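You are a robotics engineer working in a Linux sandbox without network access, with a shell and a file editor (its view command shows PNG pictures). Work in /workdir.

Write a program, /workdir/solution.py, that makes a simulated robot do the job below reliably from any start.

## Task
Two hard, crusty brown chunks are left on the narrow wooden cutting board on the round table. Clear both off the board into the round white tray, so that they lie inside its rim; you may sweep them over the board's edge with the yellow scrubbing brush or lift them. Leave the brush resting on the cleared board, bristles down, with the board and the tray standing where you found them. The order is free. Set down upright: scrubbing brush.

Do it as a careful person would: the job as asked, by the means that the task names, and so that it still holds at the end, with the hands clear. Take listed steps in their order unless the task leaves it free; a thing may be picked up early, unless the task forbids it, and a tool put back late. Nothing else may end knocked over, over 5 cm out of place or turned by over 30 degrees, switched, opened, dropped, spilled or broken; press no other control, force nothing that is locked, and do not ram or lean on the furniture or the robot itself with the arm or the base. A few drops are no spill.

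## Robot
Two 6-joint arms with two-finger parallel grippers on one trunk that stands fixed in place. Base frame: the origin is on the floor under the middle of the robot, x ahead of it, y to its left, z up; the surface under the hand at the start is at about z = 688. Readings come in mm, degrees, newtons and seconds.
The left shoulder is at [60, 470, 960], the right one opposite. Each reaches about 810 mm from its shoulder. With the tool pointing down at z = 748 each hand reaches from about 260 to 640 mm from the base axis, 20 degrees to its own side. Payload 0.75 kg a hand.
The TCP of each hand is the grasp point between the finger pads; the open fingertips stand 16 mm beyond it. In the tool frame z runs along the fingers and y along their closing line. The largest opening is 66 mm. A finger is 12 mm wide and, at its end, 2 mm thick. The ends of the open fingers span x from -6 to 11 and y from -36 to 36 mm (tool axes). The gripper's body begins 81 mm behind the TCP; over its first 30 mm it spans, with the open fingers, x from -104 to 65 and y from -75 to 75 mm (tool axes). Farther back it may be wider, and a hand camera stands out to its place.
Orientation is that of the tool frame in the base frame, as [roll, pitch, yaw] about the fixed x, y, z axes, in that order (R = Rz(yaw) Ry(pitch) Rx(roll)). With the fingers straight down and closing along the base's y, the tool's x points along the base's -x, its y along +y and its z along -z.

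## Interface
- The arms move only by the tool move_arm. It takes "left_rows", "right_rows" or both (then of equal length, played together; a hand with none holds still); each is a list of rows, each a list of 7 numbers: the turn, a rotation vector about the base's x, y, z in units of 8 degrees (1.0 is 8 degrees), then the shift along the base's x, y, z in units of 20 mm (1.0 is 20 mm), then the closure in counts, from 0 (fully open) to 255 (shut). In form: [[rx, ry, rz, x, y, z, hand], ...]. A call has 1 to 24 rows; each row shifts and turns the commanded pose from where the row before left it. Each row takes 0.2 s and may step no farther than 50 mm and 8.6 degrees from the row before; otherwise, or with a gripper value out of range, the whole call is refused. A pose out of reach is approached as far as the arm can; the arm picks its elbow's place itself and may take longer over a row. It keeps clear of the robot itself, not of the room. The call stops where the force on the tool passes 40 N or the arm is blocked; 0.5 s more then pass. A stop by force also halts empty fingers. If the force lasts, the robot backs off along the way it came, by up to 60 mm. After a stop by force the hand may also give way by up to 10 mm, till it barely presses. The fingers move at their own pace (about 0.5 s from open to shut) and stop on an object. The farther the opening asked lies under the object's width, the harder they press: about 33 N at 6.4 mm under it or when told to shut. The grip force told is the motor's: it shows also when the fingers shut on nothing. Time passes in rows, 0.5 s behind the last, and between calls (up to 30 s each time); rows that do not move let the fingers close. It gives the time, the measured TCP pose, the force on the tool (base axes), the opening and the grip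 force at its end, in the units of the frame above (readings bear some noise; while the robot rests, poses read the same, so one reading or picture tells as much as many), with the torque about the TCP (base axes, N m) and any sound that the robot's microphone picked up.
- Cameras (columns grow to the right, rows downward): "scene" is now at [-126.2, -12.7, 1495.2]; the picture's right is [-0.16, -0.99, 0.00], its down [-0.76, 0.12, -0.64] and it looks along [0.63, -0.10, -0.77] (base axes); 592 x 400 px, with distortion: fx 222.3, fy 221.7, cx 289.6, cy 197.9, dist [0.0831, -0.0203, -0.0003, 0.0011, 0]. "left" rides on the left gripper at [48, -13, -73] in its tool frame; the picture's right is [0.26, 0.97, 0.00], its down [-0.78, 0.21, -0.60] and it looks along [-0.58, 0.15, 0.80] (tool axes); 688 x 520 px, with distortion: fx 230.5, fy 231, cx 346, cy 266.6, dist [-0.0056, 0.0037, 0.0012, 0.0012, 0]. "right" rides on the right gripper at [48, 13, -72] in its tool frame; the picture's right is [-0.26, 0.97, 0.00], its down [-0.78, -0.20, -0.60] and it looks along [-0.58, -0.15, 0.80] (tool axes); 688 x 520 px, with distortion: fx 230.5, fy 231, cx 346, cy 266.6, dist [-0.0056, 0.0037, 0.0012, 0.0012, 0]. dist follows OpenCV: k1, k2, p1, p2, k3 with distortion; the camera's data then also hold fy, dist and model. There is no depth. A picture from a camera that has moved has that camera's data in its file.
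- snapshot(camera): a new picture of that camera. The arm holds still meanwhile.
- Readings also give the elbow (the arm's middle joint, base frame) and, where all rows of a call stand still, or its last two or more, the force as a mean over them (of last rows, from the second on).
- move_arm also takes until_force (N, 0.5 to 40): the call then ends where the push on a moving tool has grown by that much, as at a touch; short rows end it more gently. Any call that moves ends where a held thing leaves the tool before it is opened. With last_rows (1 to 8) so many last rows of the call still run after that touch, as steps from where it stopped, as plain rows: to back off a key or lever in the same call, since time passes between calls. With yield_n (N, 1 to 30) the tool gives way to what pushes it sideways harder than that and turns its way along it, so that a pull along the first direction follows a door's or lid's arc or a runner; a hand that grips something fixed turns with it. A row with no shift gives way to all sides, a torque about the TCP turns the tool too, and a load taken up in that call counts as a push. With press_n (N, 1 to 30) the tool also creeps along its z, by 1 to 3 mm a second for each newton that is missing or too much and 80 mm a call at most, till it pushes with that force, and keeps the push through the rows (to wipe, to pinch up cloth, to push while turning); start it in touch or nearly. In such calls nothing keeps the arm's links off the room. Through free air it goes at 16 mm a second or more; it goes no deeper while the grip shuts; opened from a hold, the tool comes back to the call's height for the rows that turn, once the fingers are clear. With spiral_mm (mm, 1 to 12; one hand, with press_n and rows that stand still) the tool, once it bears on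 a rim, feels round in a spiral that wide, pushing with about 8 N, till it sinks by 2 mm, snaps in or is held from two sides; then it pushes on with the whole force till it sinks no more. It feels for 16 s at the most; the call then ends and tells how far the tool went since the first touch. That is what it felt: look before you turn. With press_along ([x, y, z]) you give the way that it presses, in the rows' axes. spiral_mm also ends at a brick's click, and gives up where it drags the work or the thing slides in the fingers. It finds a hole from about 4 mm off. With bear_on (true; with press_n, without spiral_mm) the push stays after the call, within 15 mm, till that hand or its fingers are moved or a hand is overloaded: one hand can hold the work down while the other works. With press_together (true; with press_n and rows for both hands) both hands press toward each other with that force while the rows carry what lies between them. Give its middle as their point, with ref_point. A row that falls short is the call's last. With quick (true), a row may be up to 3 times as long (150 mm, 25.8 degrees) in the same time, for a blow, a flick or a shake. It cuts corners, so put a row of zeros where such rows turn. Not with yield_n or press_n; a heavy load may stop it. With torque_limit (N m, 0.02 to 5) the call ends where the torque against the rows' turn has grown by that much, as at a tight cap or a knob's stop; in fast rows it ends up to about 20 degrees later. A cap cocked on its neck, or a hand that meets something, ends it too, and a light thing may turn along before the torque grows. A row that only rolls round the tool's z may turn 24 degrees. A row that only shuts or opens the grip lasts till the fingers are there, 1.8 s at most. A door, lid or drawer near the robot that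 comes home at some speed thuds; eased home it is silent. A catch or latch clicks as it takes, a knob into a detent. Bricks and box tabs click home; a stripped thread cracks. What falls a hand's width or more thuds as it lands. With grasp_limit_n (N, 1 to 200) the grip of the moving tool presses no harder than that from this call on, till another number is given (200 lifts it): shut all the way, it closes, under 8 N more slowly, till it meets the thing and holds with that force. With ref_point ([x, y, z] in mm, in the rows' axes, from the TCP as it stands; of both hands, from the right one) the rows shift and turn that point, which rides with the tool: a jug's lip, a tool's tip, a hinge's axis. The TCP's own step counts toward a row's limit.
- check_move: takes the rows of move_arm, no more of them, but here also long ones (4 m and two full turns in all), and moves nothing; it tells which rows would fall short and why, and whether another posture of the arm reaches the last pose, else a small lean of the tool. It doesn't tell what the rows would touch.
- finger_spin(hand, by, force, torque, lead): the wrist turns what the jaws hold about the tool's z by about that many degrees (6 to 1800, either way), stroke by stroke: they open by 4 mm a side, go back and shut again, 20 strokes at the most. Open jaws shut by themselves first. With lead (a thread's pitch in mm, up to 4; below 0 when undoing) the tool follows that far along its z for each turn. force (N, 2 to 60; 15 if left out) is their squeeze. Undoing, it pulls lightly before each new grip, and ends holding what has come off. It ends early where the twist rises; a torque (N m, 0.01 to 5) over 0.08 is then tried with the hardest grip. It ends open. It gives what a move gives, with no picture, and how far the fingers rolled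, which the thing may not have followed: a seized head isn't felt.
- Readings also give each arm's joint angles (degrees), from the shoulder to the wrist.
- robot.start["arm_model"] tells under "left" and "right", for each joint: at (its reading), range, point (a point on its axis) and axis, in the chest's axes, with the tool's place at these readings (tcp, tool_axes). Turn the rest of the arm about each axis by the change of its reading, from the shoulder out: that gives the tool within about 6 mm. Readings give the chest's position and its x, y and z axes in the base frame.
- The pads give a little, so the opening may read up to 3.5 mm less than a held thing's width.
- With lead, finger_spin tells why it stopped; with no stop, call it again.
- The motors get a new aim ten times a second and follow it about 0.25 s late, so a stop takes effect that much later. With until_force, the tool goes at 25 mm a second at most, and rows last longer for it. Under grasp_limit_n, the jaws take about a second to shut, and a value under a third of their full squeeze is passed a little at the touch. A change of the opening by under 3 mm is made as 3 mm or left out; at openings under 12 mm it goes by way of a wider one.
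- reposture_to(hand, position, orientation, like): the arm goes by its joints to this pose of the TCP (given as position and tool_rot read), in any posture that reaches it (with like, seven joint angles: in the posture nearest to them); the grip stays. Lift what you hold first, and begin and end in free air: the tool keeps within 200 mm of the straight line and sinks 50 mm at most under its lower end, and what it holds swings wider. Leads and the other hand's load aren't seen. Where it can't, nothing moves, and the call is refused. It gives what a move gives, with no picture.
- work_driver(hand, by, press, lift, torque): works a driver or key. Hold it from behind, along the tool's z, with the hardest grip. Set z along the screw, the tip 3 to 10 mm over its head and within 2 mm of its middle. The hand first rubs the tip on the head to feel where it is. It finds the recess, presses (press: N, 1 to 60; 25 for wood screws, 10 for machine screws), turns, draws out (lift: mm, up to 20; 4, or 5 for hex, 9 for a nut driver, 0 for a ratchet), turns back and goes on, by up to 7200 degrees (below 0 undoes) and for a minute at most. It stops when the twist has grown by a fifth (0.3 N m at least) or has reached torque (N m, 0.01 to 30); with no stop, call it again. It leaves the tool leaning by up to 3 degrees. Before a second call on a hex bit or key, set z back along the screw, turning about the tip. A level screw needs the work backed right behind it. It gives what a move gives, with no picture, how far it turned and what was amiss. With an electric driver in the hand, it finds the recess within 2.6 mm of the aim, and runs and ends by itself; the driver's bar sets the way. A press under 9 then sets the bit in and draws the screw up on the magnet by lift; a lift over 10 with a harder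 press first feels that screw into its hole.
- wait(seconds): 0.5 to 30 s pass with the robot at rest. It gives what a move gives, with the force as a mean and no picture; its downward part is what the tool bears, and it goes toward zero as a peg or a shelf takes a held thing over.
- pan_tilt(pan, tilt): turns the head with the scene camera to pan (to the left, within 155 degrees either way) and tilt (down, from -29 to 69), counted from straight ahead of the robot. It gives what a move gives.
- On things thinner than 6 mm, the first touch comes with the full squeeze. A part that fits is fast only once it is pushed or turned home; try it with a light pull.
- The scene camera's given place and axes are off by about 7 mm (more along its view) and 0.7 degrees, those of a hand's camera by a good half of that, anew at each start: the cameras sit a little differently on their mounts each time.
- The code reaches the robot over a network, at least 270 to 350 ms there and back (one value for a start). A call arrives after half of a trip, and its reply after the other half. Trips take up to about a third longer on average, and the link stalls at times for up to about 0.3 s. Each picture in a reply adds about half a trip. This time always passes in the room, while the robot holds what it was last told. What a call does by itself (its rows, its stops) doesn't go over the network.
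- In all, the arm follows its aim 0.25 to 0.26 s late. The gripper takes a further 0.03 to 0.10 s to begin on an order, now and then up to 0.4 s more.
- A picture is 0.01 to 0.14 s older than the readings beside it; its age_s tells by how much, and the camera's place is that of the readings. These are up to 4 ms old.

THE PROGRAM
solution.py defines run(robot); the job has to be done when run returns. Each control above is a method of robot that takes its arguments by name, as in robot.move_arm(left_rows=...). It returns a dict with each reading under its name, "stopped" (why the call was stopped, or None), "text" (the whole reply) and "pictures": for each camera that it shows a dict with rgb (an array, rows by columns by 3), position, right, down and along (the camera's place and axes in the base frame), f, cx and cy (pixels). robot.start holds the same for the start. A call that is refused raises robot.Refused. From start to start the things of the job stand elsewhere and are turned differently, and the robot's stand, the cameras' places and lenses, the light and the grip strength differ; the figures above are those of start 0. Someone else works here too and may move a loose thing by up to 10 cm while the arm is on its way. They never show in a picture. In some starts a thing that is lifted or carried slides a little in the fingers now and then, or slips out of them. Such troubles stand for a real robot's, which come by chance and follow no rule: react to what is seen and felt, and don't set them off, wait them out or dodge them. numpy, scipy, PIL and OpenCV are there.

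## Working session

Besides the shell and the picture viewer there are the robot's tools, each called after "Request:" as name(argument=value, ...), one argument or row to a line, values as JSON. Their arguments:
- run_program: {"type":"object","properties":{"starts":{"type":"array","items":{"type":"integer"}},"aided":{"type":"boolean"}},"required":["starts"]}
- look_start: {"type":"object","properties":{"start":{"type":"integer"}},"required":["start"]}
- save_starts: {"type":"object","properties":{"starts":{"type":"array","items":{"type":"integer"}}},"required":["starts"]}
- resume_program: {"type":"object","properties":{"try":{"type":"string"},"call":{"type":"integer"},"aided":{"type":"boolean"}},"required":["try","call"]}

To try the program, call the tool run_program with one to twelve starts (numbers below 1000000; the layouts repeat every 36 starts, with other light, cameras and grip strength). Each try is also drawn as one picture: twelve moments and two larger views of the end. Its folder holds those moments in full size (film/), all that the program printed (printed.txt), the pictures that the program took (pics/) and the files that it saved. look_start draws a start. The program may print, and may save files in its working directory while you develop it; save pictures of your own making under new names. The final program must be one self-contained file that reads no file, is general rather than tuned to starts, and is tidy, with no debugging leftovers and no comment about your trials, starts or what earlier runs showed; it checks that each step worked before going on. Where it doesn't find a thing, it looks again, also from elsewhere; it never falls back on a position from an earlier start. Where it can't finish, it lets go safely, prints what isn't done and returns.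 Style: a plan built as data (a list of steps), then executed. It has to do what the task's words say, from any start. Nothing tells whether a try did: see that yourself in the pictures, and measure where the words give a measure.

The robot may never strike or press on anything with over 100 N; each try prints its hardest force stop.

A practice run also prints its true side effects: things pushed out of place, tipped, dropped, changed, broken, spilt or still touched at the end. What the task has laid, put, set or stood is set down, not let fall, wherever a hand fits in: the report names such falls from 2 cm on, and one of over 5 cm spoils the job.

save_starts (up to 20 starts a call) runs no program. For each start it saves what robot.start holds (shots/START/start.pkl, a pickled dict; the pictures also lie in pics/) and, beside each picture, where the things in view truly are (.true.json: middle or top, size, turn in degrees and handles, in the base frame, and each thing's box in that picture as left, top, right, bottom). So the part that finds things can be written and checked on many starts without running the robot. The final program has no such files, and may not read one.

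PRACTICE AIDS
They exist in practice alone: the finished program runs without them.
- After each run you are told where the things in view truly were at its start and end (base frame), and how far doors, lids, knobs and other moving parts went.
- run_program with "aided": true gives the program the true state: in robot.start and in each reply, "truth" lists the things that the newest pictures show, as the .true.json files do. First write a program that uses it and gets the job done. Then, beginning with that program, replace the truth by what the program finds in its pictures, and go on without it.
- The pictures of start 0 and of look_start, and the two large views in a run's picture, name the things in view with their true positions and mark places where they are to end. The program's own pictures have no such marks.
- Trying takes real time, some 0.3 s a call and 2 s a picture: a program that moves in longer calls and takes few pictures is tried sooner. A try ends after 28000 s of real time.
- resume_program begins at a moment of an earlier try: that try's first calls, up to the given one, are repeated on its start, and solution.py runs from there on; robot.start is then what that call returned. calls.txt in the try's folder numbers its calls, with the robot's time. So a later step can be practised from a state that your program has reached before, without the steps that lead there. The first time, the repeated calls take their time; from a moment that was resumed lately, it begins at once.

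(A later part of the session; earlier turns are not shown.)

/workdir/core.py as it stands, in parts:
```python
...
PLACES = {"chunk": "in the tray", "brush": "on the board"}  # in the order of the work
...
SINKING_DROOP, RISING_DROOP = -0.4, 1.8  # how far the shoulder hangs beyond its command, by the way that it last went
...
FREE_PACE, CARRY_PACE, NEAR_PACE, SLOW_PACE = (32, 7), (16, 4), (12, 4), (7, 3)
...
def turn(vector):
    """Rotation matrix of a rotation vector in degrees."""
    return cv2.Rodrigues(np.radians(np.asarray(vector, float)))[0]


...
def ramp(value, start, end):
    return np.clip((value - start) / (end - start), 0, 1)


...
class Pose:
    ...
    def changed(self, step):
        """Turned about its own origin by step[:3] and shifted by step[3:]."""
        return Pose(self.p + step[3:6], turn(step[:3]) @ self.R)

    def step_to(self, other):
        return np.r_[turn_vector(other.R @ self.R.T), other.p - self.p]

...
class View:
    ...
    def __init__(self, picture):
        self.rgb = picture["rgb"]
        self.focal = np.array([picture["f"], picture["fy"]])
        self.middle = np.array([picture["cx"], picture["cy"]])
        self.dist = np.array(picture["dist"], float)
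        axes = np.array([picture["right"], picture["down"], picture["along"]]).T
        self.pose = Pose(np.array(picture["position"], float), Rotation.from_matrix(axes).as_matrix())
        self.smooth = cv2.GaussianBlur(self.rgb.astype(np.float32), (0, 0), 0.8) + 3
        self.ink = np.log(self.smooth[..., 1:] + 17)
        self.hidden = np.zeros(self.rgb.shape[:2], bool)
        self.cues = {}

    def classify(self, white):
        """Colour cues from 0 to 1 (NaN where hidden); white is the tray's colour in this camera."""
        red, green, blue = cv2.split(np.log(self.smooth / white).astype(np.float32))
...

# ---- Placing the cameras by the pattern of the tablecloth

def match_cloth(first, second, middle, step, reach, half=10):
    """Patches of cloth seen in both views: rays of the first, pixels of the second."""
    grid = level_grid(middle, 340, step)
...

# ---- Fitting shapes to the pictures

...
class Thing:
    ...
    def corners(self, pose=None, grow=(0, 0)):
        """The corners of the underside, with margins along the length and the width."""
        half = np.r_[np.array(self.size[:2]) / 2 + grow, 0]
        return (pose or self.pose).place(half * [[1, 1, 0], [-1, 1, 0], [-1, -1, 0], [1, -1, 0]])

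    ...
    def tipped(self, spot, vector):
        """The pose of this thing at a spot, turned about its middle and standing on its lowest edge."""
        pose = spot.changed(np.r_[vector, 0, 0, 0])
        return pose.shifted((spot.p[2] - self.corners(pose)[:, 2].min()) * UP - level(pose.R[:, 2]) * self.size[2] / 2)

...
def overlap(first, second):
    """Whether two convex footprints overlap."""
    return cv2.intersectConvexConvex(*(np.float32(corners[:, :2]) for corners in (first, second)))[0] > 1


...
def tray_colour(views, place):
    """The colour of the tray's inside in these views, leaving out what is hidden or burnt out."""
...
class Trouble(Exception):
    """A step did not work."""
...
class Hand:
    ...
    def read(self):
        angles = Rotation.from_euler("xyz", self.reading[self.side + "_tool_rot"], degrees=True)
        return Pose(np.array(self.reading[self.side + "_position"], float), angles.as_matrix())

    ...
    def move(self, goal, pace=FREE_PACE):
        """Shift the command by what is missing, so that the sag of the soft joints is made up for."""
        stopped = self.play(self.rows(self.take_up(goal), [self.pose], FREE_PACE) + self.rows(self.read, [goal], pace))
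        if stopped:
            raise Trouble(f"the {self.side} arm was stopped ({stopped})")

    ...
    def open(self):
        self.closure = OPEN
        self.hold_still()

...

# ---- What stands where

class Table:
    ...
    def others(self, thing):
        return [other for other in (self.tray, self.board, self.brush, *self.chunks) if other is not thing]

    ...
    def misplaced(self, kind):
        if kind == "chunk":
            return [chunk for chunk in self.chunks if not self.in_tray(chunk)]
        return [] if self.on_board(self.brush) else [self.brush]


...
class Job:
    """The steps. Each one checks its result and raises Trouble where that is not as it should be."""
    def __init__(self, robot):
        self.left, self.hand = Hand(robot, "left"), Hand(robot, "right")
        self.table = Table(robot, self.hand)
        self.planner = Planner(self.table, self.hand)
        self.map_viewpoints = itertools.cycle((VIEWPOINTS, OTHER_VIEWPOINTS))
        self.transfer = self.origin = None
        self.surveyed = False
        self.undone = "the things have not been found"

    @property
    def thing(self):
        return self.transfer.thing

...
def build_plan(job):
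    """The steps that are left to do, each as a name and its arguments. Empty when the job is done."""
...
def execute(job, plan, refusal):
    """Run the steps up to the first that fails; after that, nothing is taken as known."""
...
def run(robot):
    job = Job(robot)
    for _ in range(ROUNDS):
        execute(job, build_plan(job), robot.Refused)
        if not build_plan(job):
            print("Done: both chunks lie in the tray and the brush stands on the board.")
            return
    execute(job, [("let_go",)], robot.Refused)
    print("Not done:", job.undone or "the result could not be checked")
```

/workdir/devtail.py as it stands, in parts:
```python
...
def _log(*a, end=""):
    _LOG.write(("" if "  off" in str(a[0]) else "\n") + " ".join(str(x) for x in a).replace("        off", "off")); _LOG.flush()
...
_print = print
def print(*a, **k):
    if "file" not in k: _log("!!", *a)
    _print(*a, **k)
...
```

```bash
cd /workdir && cat > devdropb.py <<'EOF'

# ---- dev: let the brush go on the way
def _run(robot):
    job = Job(robot)
    rng = np.random.default_rng(int(abs(sum(robot.start["left_position"]) * 1000)) + SEED)
    carry = job.carry
    drops = [2]
    def dropping():
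        t = job.transfer
        if drops[0] and job.thing.kind == "brush":
            drops[0] -= 1
            route = job.planner.route(job.thing, t.goal)
            at = rng.uniform(0.35, 0.9) * (len(route) - 1)
            k = int(at)
            for pose in route[:k + 1] + [route[k].changed((at - k) * route[k].step_to(route[k + 1]))]:
                job.hand.move(pose @ t.grip, CARRY_PACE)
            job.hand.open()
            _log("DROP", pose.p.round(), round(pose.yaw)); _print("DROP", pose.p.round(), round(pose.yaw))
            raise Trouble("dropped")
        carry()
    job.carry = dropping
    for _ in range(14):
        execute(job, build_plan(job), robot.Refused)
        if not build_plan(job):
            print("Done"); return
    print("Not done", job.undone)
SEED = 0
EOF
cat core.py devtail.py devdropb.py > solution.py; python3 -m py_compile solution.py
```

```text
(no output)
```

Request:
run_program(
  starts=[5,6,8,10,11,12],
)

```text
start 5: the program ran to its end; ended at 368 s after 221 calls; force stops 0; side effects: none; picture: runs/021_start5/film.png
truly, at the start (base frame, mm): panela block middle [410.0, -141.0, 730.0], turned -135.0 degrees; coffee tray top [495.0, 48.0, 705.0], turned -135.0 degrees; panela block middle [325.0, -56.0, 730.0], turned -135.0 degrees; scrubbing brush middle [586.0, -153.0, 741.0], turned 39.0 degrees; fruit board middle [368.0, -99.0, 706.0], turned -45.0 degrees; fabric flower bouquet middle [656.0, 112.0, 941.0], turned -134.0 degrees; round tray middle [495.0, 48.0, 726.0], turned -135.0 degrees
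truly, at the end (base frame, mm): panela block middle [502.0, -7.0, 723.0], turned -129.0 degrees; coffee tray top [495.0, 49.0, 705.0], turned -135.0 degrees; panela block middle [440.0, 47.0, 723.0], turned -130.0 degrees; scrubbing brush middle [379.0, -109.0, 754.0], turned -44.0 degrees; fruit board middle [368.0, -98.0, 706.0], turned -45.0 degrees; round tray middle [495.0, 49.0, 726.0], turned -135.0 degrees; fabric flower bouquet middle [656.0, 112.0, 941.0], turned -134.0 degrees; glass vase middle [713.0, 132.0, 800.0], turned -135.0 degrees; wicker basket middle [856.0, -445.0, 931.0], turned -135.0 degrees
Trouble in carry: the right arm was stopped (stopped in row 6 (right hand): the held thing left the tool; the commanded pose is now the measured one)
DROP [ 449. -135.  736.] -10
Trouble in carry: dropped
DROP [ 445. -137.  736.] 0
Trouble in carry: dropped
Done

start 6: the program ran to its end; ended at 329 s after 201 calls; force stops 0; side effects: none; picture: runs/021_start6/film.png
truly, at the start (base frame, mm): panela block middle [410.0, -141.0, 730.0], turned -135.0 degrees; coffee tray top [495.0, 48.0, 705.0], turned -135.0 degrees; panela block middle [325.0, -56.0, 730.0], turned -135.0 degrees; scrubbing brush middle [583.0, -160.0, 741.0], turned -135.0 degrees; fruit board middle [368.0, -99.0, 706.0], turned -45.0 degrees; round tray middle [495.0, 48.0, 726.0], turned -135.0 degrees; fabric flower bouquet middle [656.0, 112.0, 941.0], turned -134.0 degrees; glass vase middle [713.0, 132.0, 800.0], turned -135.0 degrees
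truly, at the end (base frame, mm): panela block middle [498.0, -4.0, 723.0], turned -131.0 degrees; coffee tray top [495.0, 48.0, 705.0], turned -135.0 degrees; panela block middle [439.0, 49.0, 723.0], turned -131.0 degrees; scrubbing brush middle [366.0, -100.0, 754.0], turned 134.0 degrees; fruit board middle [368.0, -99.0, 706.0], turned -45.0 degrees; round tray middle [495.0, 48.0, 726.0], turned -135.0 degrees; fabric flower bouquet middle [656.0, 112.0, 941.0], turned -134.0 degrees; wicker basket middle [856.0, -445.0, 931.0], turned -135.0 degrees; glass vase middle [713.0, 132.0, 800.0], turned -135.0 degrees
DROP [ 490. -139.  735.] -173
Trouble in carry: dropped
DROP [ 452. -134.  735.] 172
Trouble in carry: dropped
Done

start 8: the program ran to its end; ended at 317 s after 198 calls; force stops 0; side effects: none; picture: runs/021_start8/film.png
truly, at the start (base frame, mm): panela block middle [446.0, -177.0, 730.0], turned -135.0 degrees; coffee tray top [531.0, 13.0, 705.0], turned -135.0 degrees; panela block middle [361.0, -92.0, 730.0], turned -135.0 degrees; scrubbing brush middle [616.0, -193.0, 741.0], turned 51.0 degrees; fruit board middle [403.0, -134.0, 706.0], turned -45.0 degrees; fabric flower bouquet middle [692.0, 77.0, 941.0], turned -134.0 degrees; round tray middle [531.0, 13.0, 726.0], turned -135.0 degrees
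truly, at the end (base frame, mm): panela block middle [534.0, -44.0, 723.0], turned -133.0 degrees; coffee tray top [531.0, 13.0, 705.0], turned -135.0 degrees; panela block middle [473.0, 13.0, 723.0], turned -133.0 degrees; scrubbing brush middle [411.0, -137.0, 754.0], turned -45.0 degrees; fruit board middle [404.0, -133.0, 706.0], turned -45.0 degrees; round tray middle [531.0, 13.0, 726.0], turned -135.0 degrees; fabric flower bouquet middle [691.0, 77.0, 941.0], turned -134.0 degrees; glass vase middle [748.0, 97.0, 800.0], turned -135.0 degrees; wicker basket middle [891.0, -481.0, 931.0], turned -135.0 degrees
DROP [ 486. -171.  736.] -5
Trouble in carry: dropped
DROP [ 488. -182.  736.] 10
Trouble in carry: dropped
Done

start 10: the program ran to its end; ended at 321 s after 195 calls; force stops 0; side effects: none; picture: runs/021_start10/film.png
truly, at the start (base frame, mm): panela block middle [375.0, -177.0, 730.0], turned -135.0 degrees; coffee tray top [460.0, 13.0, 705.0], turned -135.0 degrees; panela block middle [290.0, -92.0, 730.0], turned -135.0 degrees; scrubbing brush middle [582.0, -167.0, 741.0], turned -135.0 degrees; fruit board middle [332.0, -134.0, 706.0], turned -45.0 degrees; fabric flower bouquet middle [621.0, 77.0, 941.0], turned -134.0 degrees; round tray middle [460.0, 13.0, 726.0], turned -135.0 degrees; glass vase middle [677.0, 97.0, 800.0], turned -135.0 degrees; wicker basket middle [820.0, -481.0, 931.0], turned -135.0 degrees
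truly, at the end (base frame, mm): panela block middle [468.0, -38.0, 723.0], turned -131.0 degrees; coffee tray top [460.0, 18.0, 705.0], turned -135.0 degrees; panela block middle [403.0, 13.0, 723.0], turned -130.0 degrees; scrubbing brush middle [343.0, -123.0, 754.0], turned 134.0 degrees; fruit board middle [333.0, -132.0, 706.0], turned -45.0 degrees; round tray middle [460.0, 18.0, 726.0], turned -135.0 degrees; fabric flower bouquet middle [621.0, 77.0, 941.0], turned -134.0 degrees; glass vase middle [677.0, 97.0, 800.0], turned -135.0 degrees; wicker basket middle [820.0, -481.0, 931.0], turned -135.0 degrees
DROP [ 407. -165.  738.] 163
Trouble in carry: dropped
DROP [ 378. -157.  738.] 160
Trouble in carry: dropped
Done

start 11: the program ran to its end; ended at 327 s after 199 calls; force stops 0; side effects: none; picture: runs/021_start11/film.png
truly, at the start (base frame, mm): panela block middle [410.0, -212.0, 730.0], turned -135.0 degrees; coffee tray top [495.0, -22.0, 705.0], turned -135.0 degrees; panela block middle [325.0, -127.0, 730.0], turned -135.0 degrees; scrubbing brush middle [618.0, -203.0, 741.0], turned -135.0 degrees; fruit board middle [368.0, -170.0, 706.0], turned -45.0 degrees; fabric flower bouquet middle [656.0, 41.0, 941.0], turned -134.0 degrees; round tray middle [495.0, -22.0, 726.0], turned -135.0 degrees
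truly, at the end (base frame, mm): panela block middle [498.0, -79.0, 723.0], turned -135.0 degrees; coffee tray top [495.0, -22.0, 705.0], turned -135.0 degrees; panela block middle [437.0, -20.0, 723.0], turned -133.0 degrees; scrubbing brush middle [368.0, -169.0, 754.0], turned 137.0 degrees; fruit board middle [368.0, -169.0, 706.0], turned -45.0 degrees; round tray middle [495.0, -22.0, 726.0], turned -135.0 degrees; fabric flower bouquet middle [656.0, 41.0, 941.0], turned -134.0 degrees; glass vase middle [713.0, 61.0, 800.0], turned -135.0 degrees
DROP [ 521. -210.  739.] -169
Trouble in carry: dropped
DROP [ 399. -186.  739.] 146
Trouble in carry: dropped
Done

start 12: the program ran to its end; ended at 352 s after 219 calls; force stops 0; side effects: none; picture: runs/021_start12/film.png
truly, at the start (base frame, mm): panela block middle [446.0, -177.0, 730.0], turned -135.0 degrees; coffee tray top [531.0, 13.0, 705.0], turned -135.0 degrees; panela block middle [361.0, -92.0, 730.0], turned -135.0 degrees; scrubbing brush middle [620.0, -189.0, 741.0], turned -122.0 degrees; fruit board middle [403.0, -134.0, 706.0], turned -45.0 degrees; round tray middle [531.0, 13.0, 726.0], turned -135.0 degrees; fabric flower bouquet middle [692.0, 77.0, 941.0], turned -134.0 degrees
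truly, at the end (base frame, mm): panela block middle [532.0, -42.0, 723.0], turned -134.0 degrees; coffee tray top [531.0, 13.0, 705.0], turned -135.0 degrees; panela block middle [475.0, 16.0, 723.0], turned -134.0 degrees; scrubbing brush middle [404.0, -135.0, 754.0], turned 136.0 degrees; fruit board middle [404.0, -133.0, 706.0], turned -45.0 degrees; round tray middle [531.0, 13.0, 726.0], turned -135.0 degrees; fabric flower bouquet middle [691.0, 77.0, 941.0], turned -134.0 degrees; glass vase middle [748.0, 97.0, 800.0], turned -135.0 degrees; wicker basket middle [891.0, -481.0, 931.0], turned -135.0 degrees
Trouble in carry: the right arm was stopped (stopped in row 6 (right hand): the held thing left the tool; the commanded pose is now the measured one)
DROP [ 494. -178.  738.] 178
Trouble in carry: dropped
DROP [ 456. -160.  738.] 154
Trouble in carry: dropped
Done
```

```bash
cd /workdir && cp core.py core_v4.py && awk 'length>120 {print FILENAME": "FNR": "length": "$0}' core.py; python3 - <<'EOF'
import ast,re,collections
src=open('core.py').read(); t=ast.parse(src)
defs=set()
for n in ast.walk(t):
    if isinstance(n,(ast.FunctionDef,ast.ClassDef)): defs.add(n.name)
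    if isinstance(n,ast.Name) and isinstance(n.ctx,ast.Store): defs.add(n.id)
    if isinstance(n,ast.Attribute) and isinstance(n.ctx,ast.Store): defs.add(n.attr)
    if isinstance(n,ast.arg): defs.add(n.arg)
loads=collections.Counter()
for n in ast.walk(t):
    if isinstance(n,ast.Name) and isinstance(n.ctx,ast.Load): loads[n.id]+=1
    if isinstance(n,ast.Attribute) and isinstance(n.ctx,ast.Load): loads[n.attr]+=1
    if isinstance(n,ast.Constant) and isinstance(n.value,str): loads[n.value]+=1
print('unused:',[d for d in defs if not loads[d]])
# unused locals
for f in ast.walk(t):
    if isinstance(f,ast.FunctionDef):
        st={n.id for n in ast.walk(f) if isinstance(n,ast.Name) and isinstance(n.ctx,ast.Store)}|{a.arg for a in f.args.args}
        ld={n.id for n in ast.walk(f) if isinstance(n,ast.Name) and isinstance(n.ctx,ast.Load)}
        if st-ld-{'_','self'}: print(f.name,st-ld)
EOF
grep -n "scene_white" core.py
```

```text
core.py: 141: 122:             "chunk": ramp(hue, 0.14, 0.20) * ramp(hue, 0.42, 0.33) * ramp(yellowness, 0.2, 0.3) * ramp(green, -0.4, -0.6),
core.py: 142: 125:             "board": ramp(hue, 0.0, 0.05) * ramp(hue, 0.20, 0.14) * ramp(yellowness, 0.24, 0.34) * ramp(green, -0.05, -0.25),
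core.py: 425: 121:     """The level poses at which a rectangle (with no width: a disc) covers the most evidence and leaves none round it."""
core.py: 544: 121:         next_droop = min(droop, SINKING_DROOP) if travel > 0.25 else max(droop, RISING_DROOP) if travel < -0.4 else droop
core.py: 626: 122:         """Whether the fingers squeeze something this wide. Their force dips while it slides, so then it is read again."""
core.py: 760: 122:             leaning = [replace(lying, pose=lying.tipped(spot, tip * spot.R[:, 1])) for spot in spots for tip in (-45, 45)]
core.py: 910: 121:         return not any(overlap(footprint, other.corners()) for other in self.table.others(thing) if other.kind in PLACES)
core.py: 913: 122:         """Places on the tray's flat floor, each with its cost; best beside the middle, to leave room for the other chunk.
core.py: 924: 122:         for back, across, flip in itertools.product(range(12, 70, 10), (0, 20, -20, 40, -40, 55, -55, 70, -70), (0, 180)):
core.py: 941: 122:         """Poses of a thing on its way to above the goal: a chunk goes over the tray's rim, the brush low and round it."""
core.py: 1018: 124:         self.undone = ", ".join(f"a {kind} is not {place}" for kind, place in PLACES.items() for _ in table.misplaced(kind))
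unused: ['run', '__init__', '__matmul__', '_']
641:        self.scene = self.scene_white = self.middle = None
658:                self.scene_white = tray_colour([self.scene], place)
659:                self.scene.classify(self.scene_white)
```

```bash
cd /workdir && python3 - <<'EOF'
s = open('core.py').read()
def rep(a, b):
    global s
    assert s.count(a) == 1, (s.count(a), a)
    s = s.replace(a, b)
rep('''        cues = {
            "chunk": ramp(hue, 0.14, 0.20) * ramp(hue, 0.42, 0.33) * ramp(yellowness, 0.2, 0.3) * ramp(green, -0.4, -0.6),
            "board": ramp(hue, 0.0, 0.05) * ramp(hue, 0.20, 0.14) * ramp(yellowness, 0.24, 0.34) * ramp(green, -0.05, -0.25),
''', '''        brown, tan = ramp(hue, 0.14, 0.20) * ramp(hue, 0.42, 0.33), ramp(hue, 0.0, 0.05) * ramp(hue, 0.20, 0.14)
        cues = {
            "chunk": brown * ramp(yellowness, 0.2, 0.3) * ramp(green, -0.4, -0.6),
            "board": tan * ramp(yellowness, 0.24, 0.34) * ramp(green, -0.05, -0.25),
''')
rep('"""The level poses at which a rectangle (with no width: a disc) covers the most evidence and leaves none round it."""',
    '"""The level poses where a rectangle (with no width: a disc) covers the most evidence and has none round it."""')
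rep('''        next_droop = min(droop, SINKING_DROOP) if travel > 0.25 else max(droop, RISING_DROOP) if travel < -0.4 else droop
        swing = turn((next_droop - droop) * axis)
''', '''        idle = min(0, SINKING_DROOP - droop) if travel > 0.25 else max(0, RISING_DROOP - droop) if travel < -0.4 else 0
        swing = turn(idle * axis)
''')
rep('"""Whether the fingers squeeze something this wide. Their force dips while it slides, so then it is read again."""',
    '"""Whether the fingers squeeze something this wide. Their force dips while it slides: then it is read anew."""')
rep('''            leaning = [replace(lying, pose=lying.tipped(spot, tip * spot.R[:, 1])) for spot in spots for tip in (-45, 45)]
''', '''            leaning = [replace(lying, pose=lying.tipped(spot, tip * spot.R[:, 1]))
                       for spot in spots for tip in (-45, 45)]
''')
rep('''        return not any(overlap(footprint, other.corners()) for other in self.table.others(thing) if other.kind in PLACES)
''', '''        loose = [other for other in self.table.others(thing) if other.kind in PLACES]
        return not any(overlap(footprint, other.corners()) for other in loose)
''')
rep('''"""Places on the tray's flat floor, each with its cost; best beside the middle, to leave room for the other chunk.''',
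    '''"""Places on the tray's flat floor, each with its cost; best off the middle, to leave room for the other chunk.''')
rep('''        for back, across, flip in itertools.product(range(12, 70, 10), (0, 20, -20, 40, -40, 55, -55, 70, -70), (0, 180)):
''', '''        offsets = (0, 20, -20, 40, -40, 55, -55, 70, -70)
        for back, across, flip in itertools.product(range(12, 70, 10), offsets, (0, 180)):
''')
rep('''"""Poses of a thing on its way to above the goal: a chunk goes over the tray's rim, the brush low and round it."""''',
    '''"""Poses of a thing on its way to above the goal: a chunk goes over the tray's rim, the brush round it."""''')
rep('''        self.undone = ", ".join(f"a {kind} is not {place}" for kind, place in PLACES.items() for _ in table.misplaced(kind))
''', '''        self.undone = [f"a {kind} is not {PLACES[kind]}" for kind in PLACES for _ in table.misplaced(kind)]
''')
rep('''        self.undone = "the things have not been found"
''', '''        self.undone = ["the things have not been found"]
''')
rep('''    print("Not done:", job.undone or "the result could not be checked")''', '''    print("Not done:", "; ".join(job.undone) or "the result could not be checked")''')
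rep("        self.scene = self.scene_white = self.middle = None\n", "        self.scene = self.middle = None\n")
rep('''                self.scene_white = tray_colour([self.scene], place)
                self.scene.classify(self.scene_white)
''', '''                self.scene.classify(tray_colour([self.scene], place))
''')
rep('''# ---- Placing the cameras by the pattern of the tablecloth

def''', '''# ---- Placing the cameras by the pattern of the tablecloth


def''')
for h in ("Fitting shapes to the pictures", "The arm", "What stands where", "The job"):
    rep(f"# ---- {h}\n\n", f"# ---- {h}\n\n\n")
open('core.py','w').write(s)
EOF
awk 'length>120 {print FILENAME": "FNR": "length": "$0}' core.py
cat > devother.py <<'EOF'

# ---- dev: make the map from the other viewpoints
_init = Job.__init__
def _i(self, robot):
    _init(self, robot); next(self.map_viewpoints)
Job.__init__ = _i
EOF
cat core.py devtail.py devother.py > solution.py; python3 -m py_compile solution.py
```

```text
(no output)
```

Request:
run_program(
  starts=[27,28,29,30],
)

```text
start 27: the program ran to its end; ended at 228 s after 136 calls; force stops 0; side effects: none; picture: runs/022_start27/film.png
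truly, at the start (base frame, mm): panela block middle [375.0, -106.0, 730.0], turned -135.0 degrees; coffee tray top [460.0, 84.0, 705.0], turned -135.0 degrees; panela block middle [290.0, -21.0, 730.0], turned -135.0 degrees; scrubbing brush middle [582.0, -96.0, 741.0], turned -135.0 degrees; fruit board middle [332.0, -64.0, 706.0], turned -45.0 degrees; round tray middle [460.0, 84.0, 726.0], turned -135.0 degrees; fabric flower bouquet middle [621.0, 147.0, 941.0], turned -134.0 degrees; glass vase middle [677.0, 168.0, 800.0], turned -135.0 degrees
truly, at the end (base frame, mm): panela block middle [474.0, 37.0, 723.0], turned -126.0 degrees; coffee tray top [460.0, 84.0, 705.0], turned -135.0 degrees; panela block middle [404.0, 78.0, 723.0], turned -126.0 degrees; scrubbing brush middle [334.0, -64.0, 754.0], turned 136.0 degrees; fruit board middle [332.0, -63.0, 706.0], turned -45.0 degrees; round tray middle [460.0, 84.0, 726.0], turned -135.0 degrees; fabric flower bouquet middle [621.0, 147.0, 941.0], turned -134.0 degrees; wicker basket middle [820.0, -410.0, 931.0], turned -135.0 degrees; glass vase middle [677.0, 168.0, 800.0], turned -135.0 degrees
Done: both chunks lie in the tray and the brush stands on the board.

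start 28: the program ran to its end; ended at 216 s after 134 calls; force stops 0; side effects: none; picture: runs/022_start28/film.png
truly, at the start (base frame, mm): panela block middle [410.0, -141.0, 730.0], turned -135.0 degrees; coffee tray top [495.0, 48.0, 705.0], turned -135.0 degrees; panela block middle [325.0, -56.0, 730.0], turned -135.0 degrees; scrubbing brush middle [618.0, -132.0, 741.0], turned -135.0 degrees; fruit board middle [368.0, -99.0, 706.0], turned -45.0 degrees; fabric flower bouquet middle [656.0, 112.0, 941.0], turned -134.0 degrees; round tray middle [495.0, 48.0, 726.0], turned -135.0 degrees
truly, at the end (base frame, mm): panela block middle [503.0, -9.0, 723.0], turned -131.0 degrees; coffee tray top [495.0, 48.0, 705.0], turned -135.0 degrees; panela block middle [442.0, 44.0, 723.0], turned -132.0 degrees; scrubbing brush middle [365.0, -106.0, 754.0], turned 133.0 degrees; fruit board middle [368.0, -99.0, 706.0], turned -45.0 degrees; round tray middle [495.0, 48.0, 726.0], turned -135.0 degrees; fabric flower bouquet middle [656.0, 112.0, 941.0], turned -134.0 degrees; wicker basket middle [856.0, -445.0, 931.0], turned -135.0 degrees; glass vase middle [713.0, 132.0, 800.0], turned -135.0 degrees
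Done: both chunks lie in the tray and the brush stands on the board.

start 29: the program ran to its end; ended at 224 s after 139 calls; force stops 0; side effects: none; picture: runs/022_start29/film.png
truly, at the start (base frame, mm): panela block middle [375.0, -106.0, 730.0], turned -135.0 degrees; coffee tray top [460.0, 84.0, 705.0], turned -135.0 degrees; panela block middle [290.0, -21.0, 730.0], turned -135.0 degrees; scrubbing brush middle [582.0, -97.0, 741.0], turned -135.0 degrees; fruit board middle [332.0, -64.0, 706.0], turned -45.0 degrees; fabric flower bouquet middle [621.0, 147.0, 941.0], turned -134.0 degrees; round tray middle [460.0, 84.0, 726.0], turned -135.0 degrees; glass vase middle [677.0, 167.0, 800.0], turned -135.0 degrees
truly, at the end (base frame, mm): panela block middle [477.0, 39.0, 723.0], turned -126.0 degrees; coffee tray top [460.0, 84.0, 705.0], turned -135.0 degrees; panela block middle [405.0, 78.0, 723.0], turned -126.0 degrees; scrubbing brush middle [333.0, -64.0, 754.0], turned 135.0 degrees; fruit board middle [333.0, -63.0, 706.0], turned -45.0 degrees; round tray middle [460.0, 84.0, 726.0], turned -135.0 degrees; fabric flower bouquet middle [621.0, 147.0, 941.0], turned -134.0 degrees; wicker basket middle [820.0, -410.0, 931.0], turned -135.0 degrees; glass vase middle [677.0, 167.0, 800.0], turned -135.0 degrees
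Done: both chunks lie in the tray and the brush stands on the board.

start 30: the program ran to its end; ended at 249 s after 156 calls; force stops 0; side effects: none; picture: runs/022_start30/film.png
truly, at the start (base frame, mm): panela block middle [410.0, -141.0, 730.0], turned -135.0 degrees; coffee tray top [495.0, 48.0, 705.0], turned -135.0 degrees; panela block middle [325.0, -56.0, 730.0], turned -135.0 degrees; scrubbing brush middle [618.0, -132.0, 741.0], turned -135.0 degrees; fruit board middle [368.0, -99.0, 706.0], turned -45.0 degrees; fabric flower bouquet middle [656.0, 112.0, 941.0], turned -134.0 degrees; round tray middle [495.0, 48.0, 726.0], turned -135.0 degrees
truly, at the end (base frame, mm): panela block middle [501.0, -7.0, 723.0], turned -129.0 degrees; coffee tray top [495.0, 48.0, 705.0], turned -135.0 degrees; panela block middle [439.0, 45.0, 723.0], turned -129.0 degrees; scrubbing brush middle [375.0, -98.0, 754.0], turned 134.0 degrees; fruit board middle [368.0, -99.0, 706.0], turned -45.0 degrees; round tray middle [495.0, 48.0, 726.0], turned -135.0 degrees; fabric flower bouquet middle [656.0, 112.0, 941.0], turned -134.0 degrees; wicker basket middle [856.0, -445.0, 931.0], turned -135.0 degrees; glass vase middle [713.0, 132.0, 800.0], turned -135.0 degrees
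Trouble in approach: the brush is no longer where it was
Done: both chunks lie in the tray and the brush stands on the board.
```

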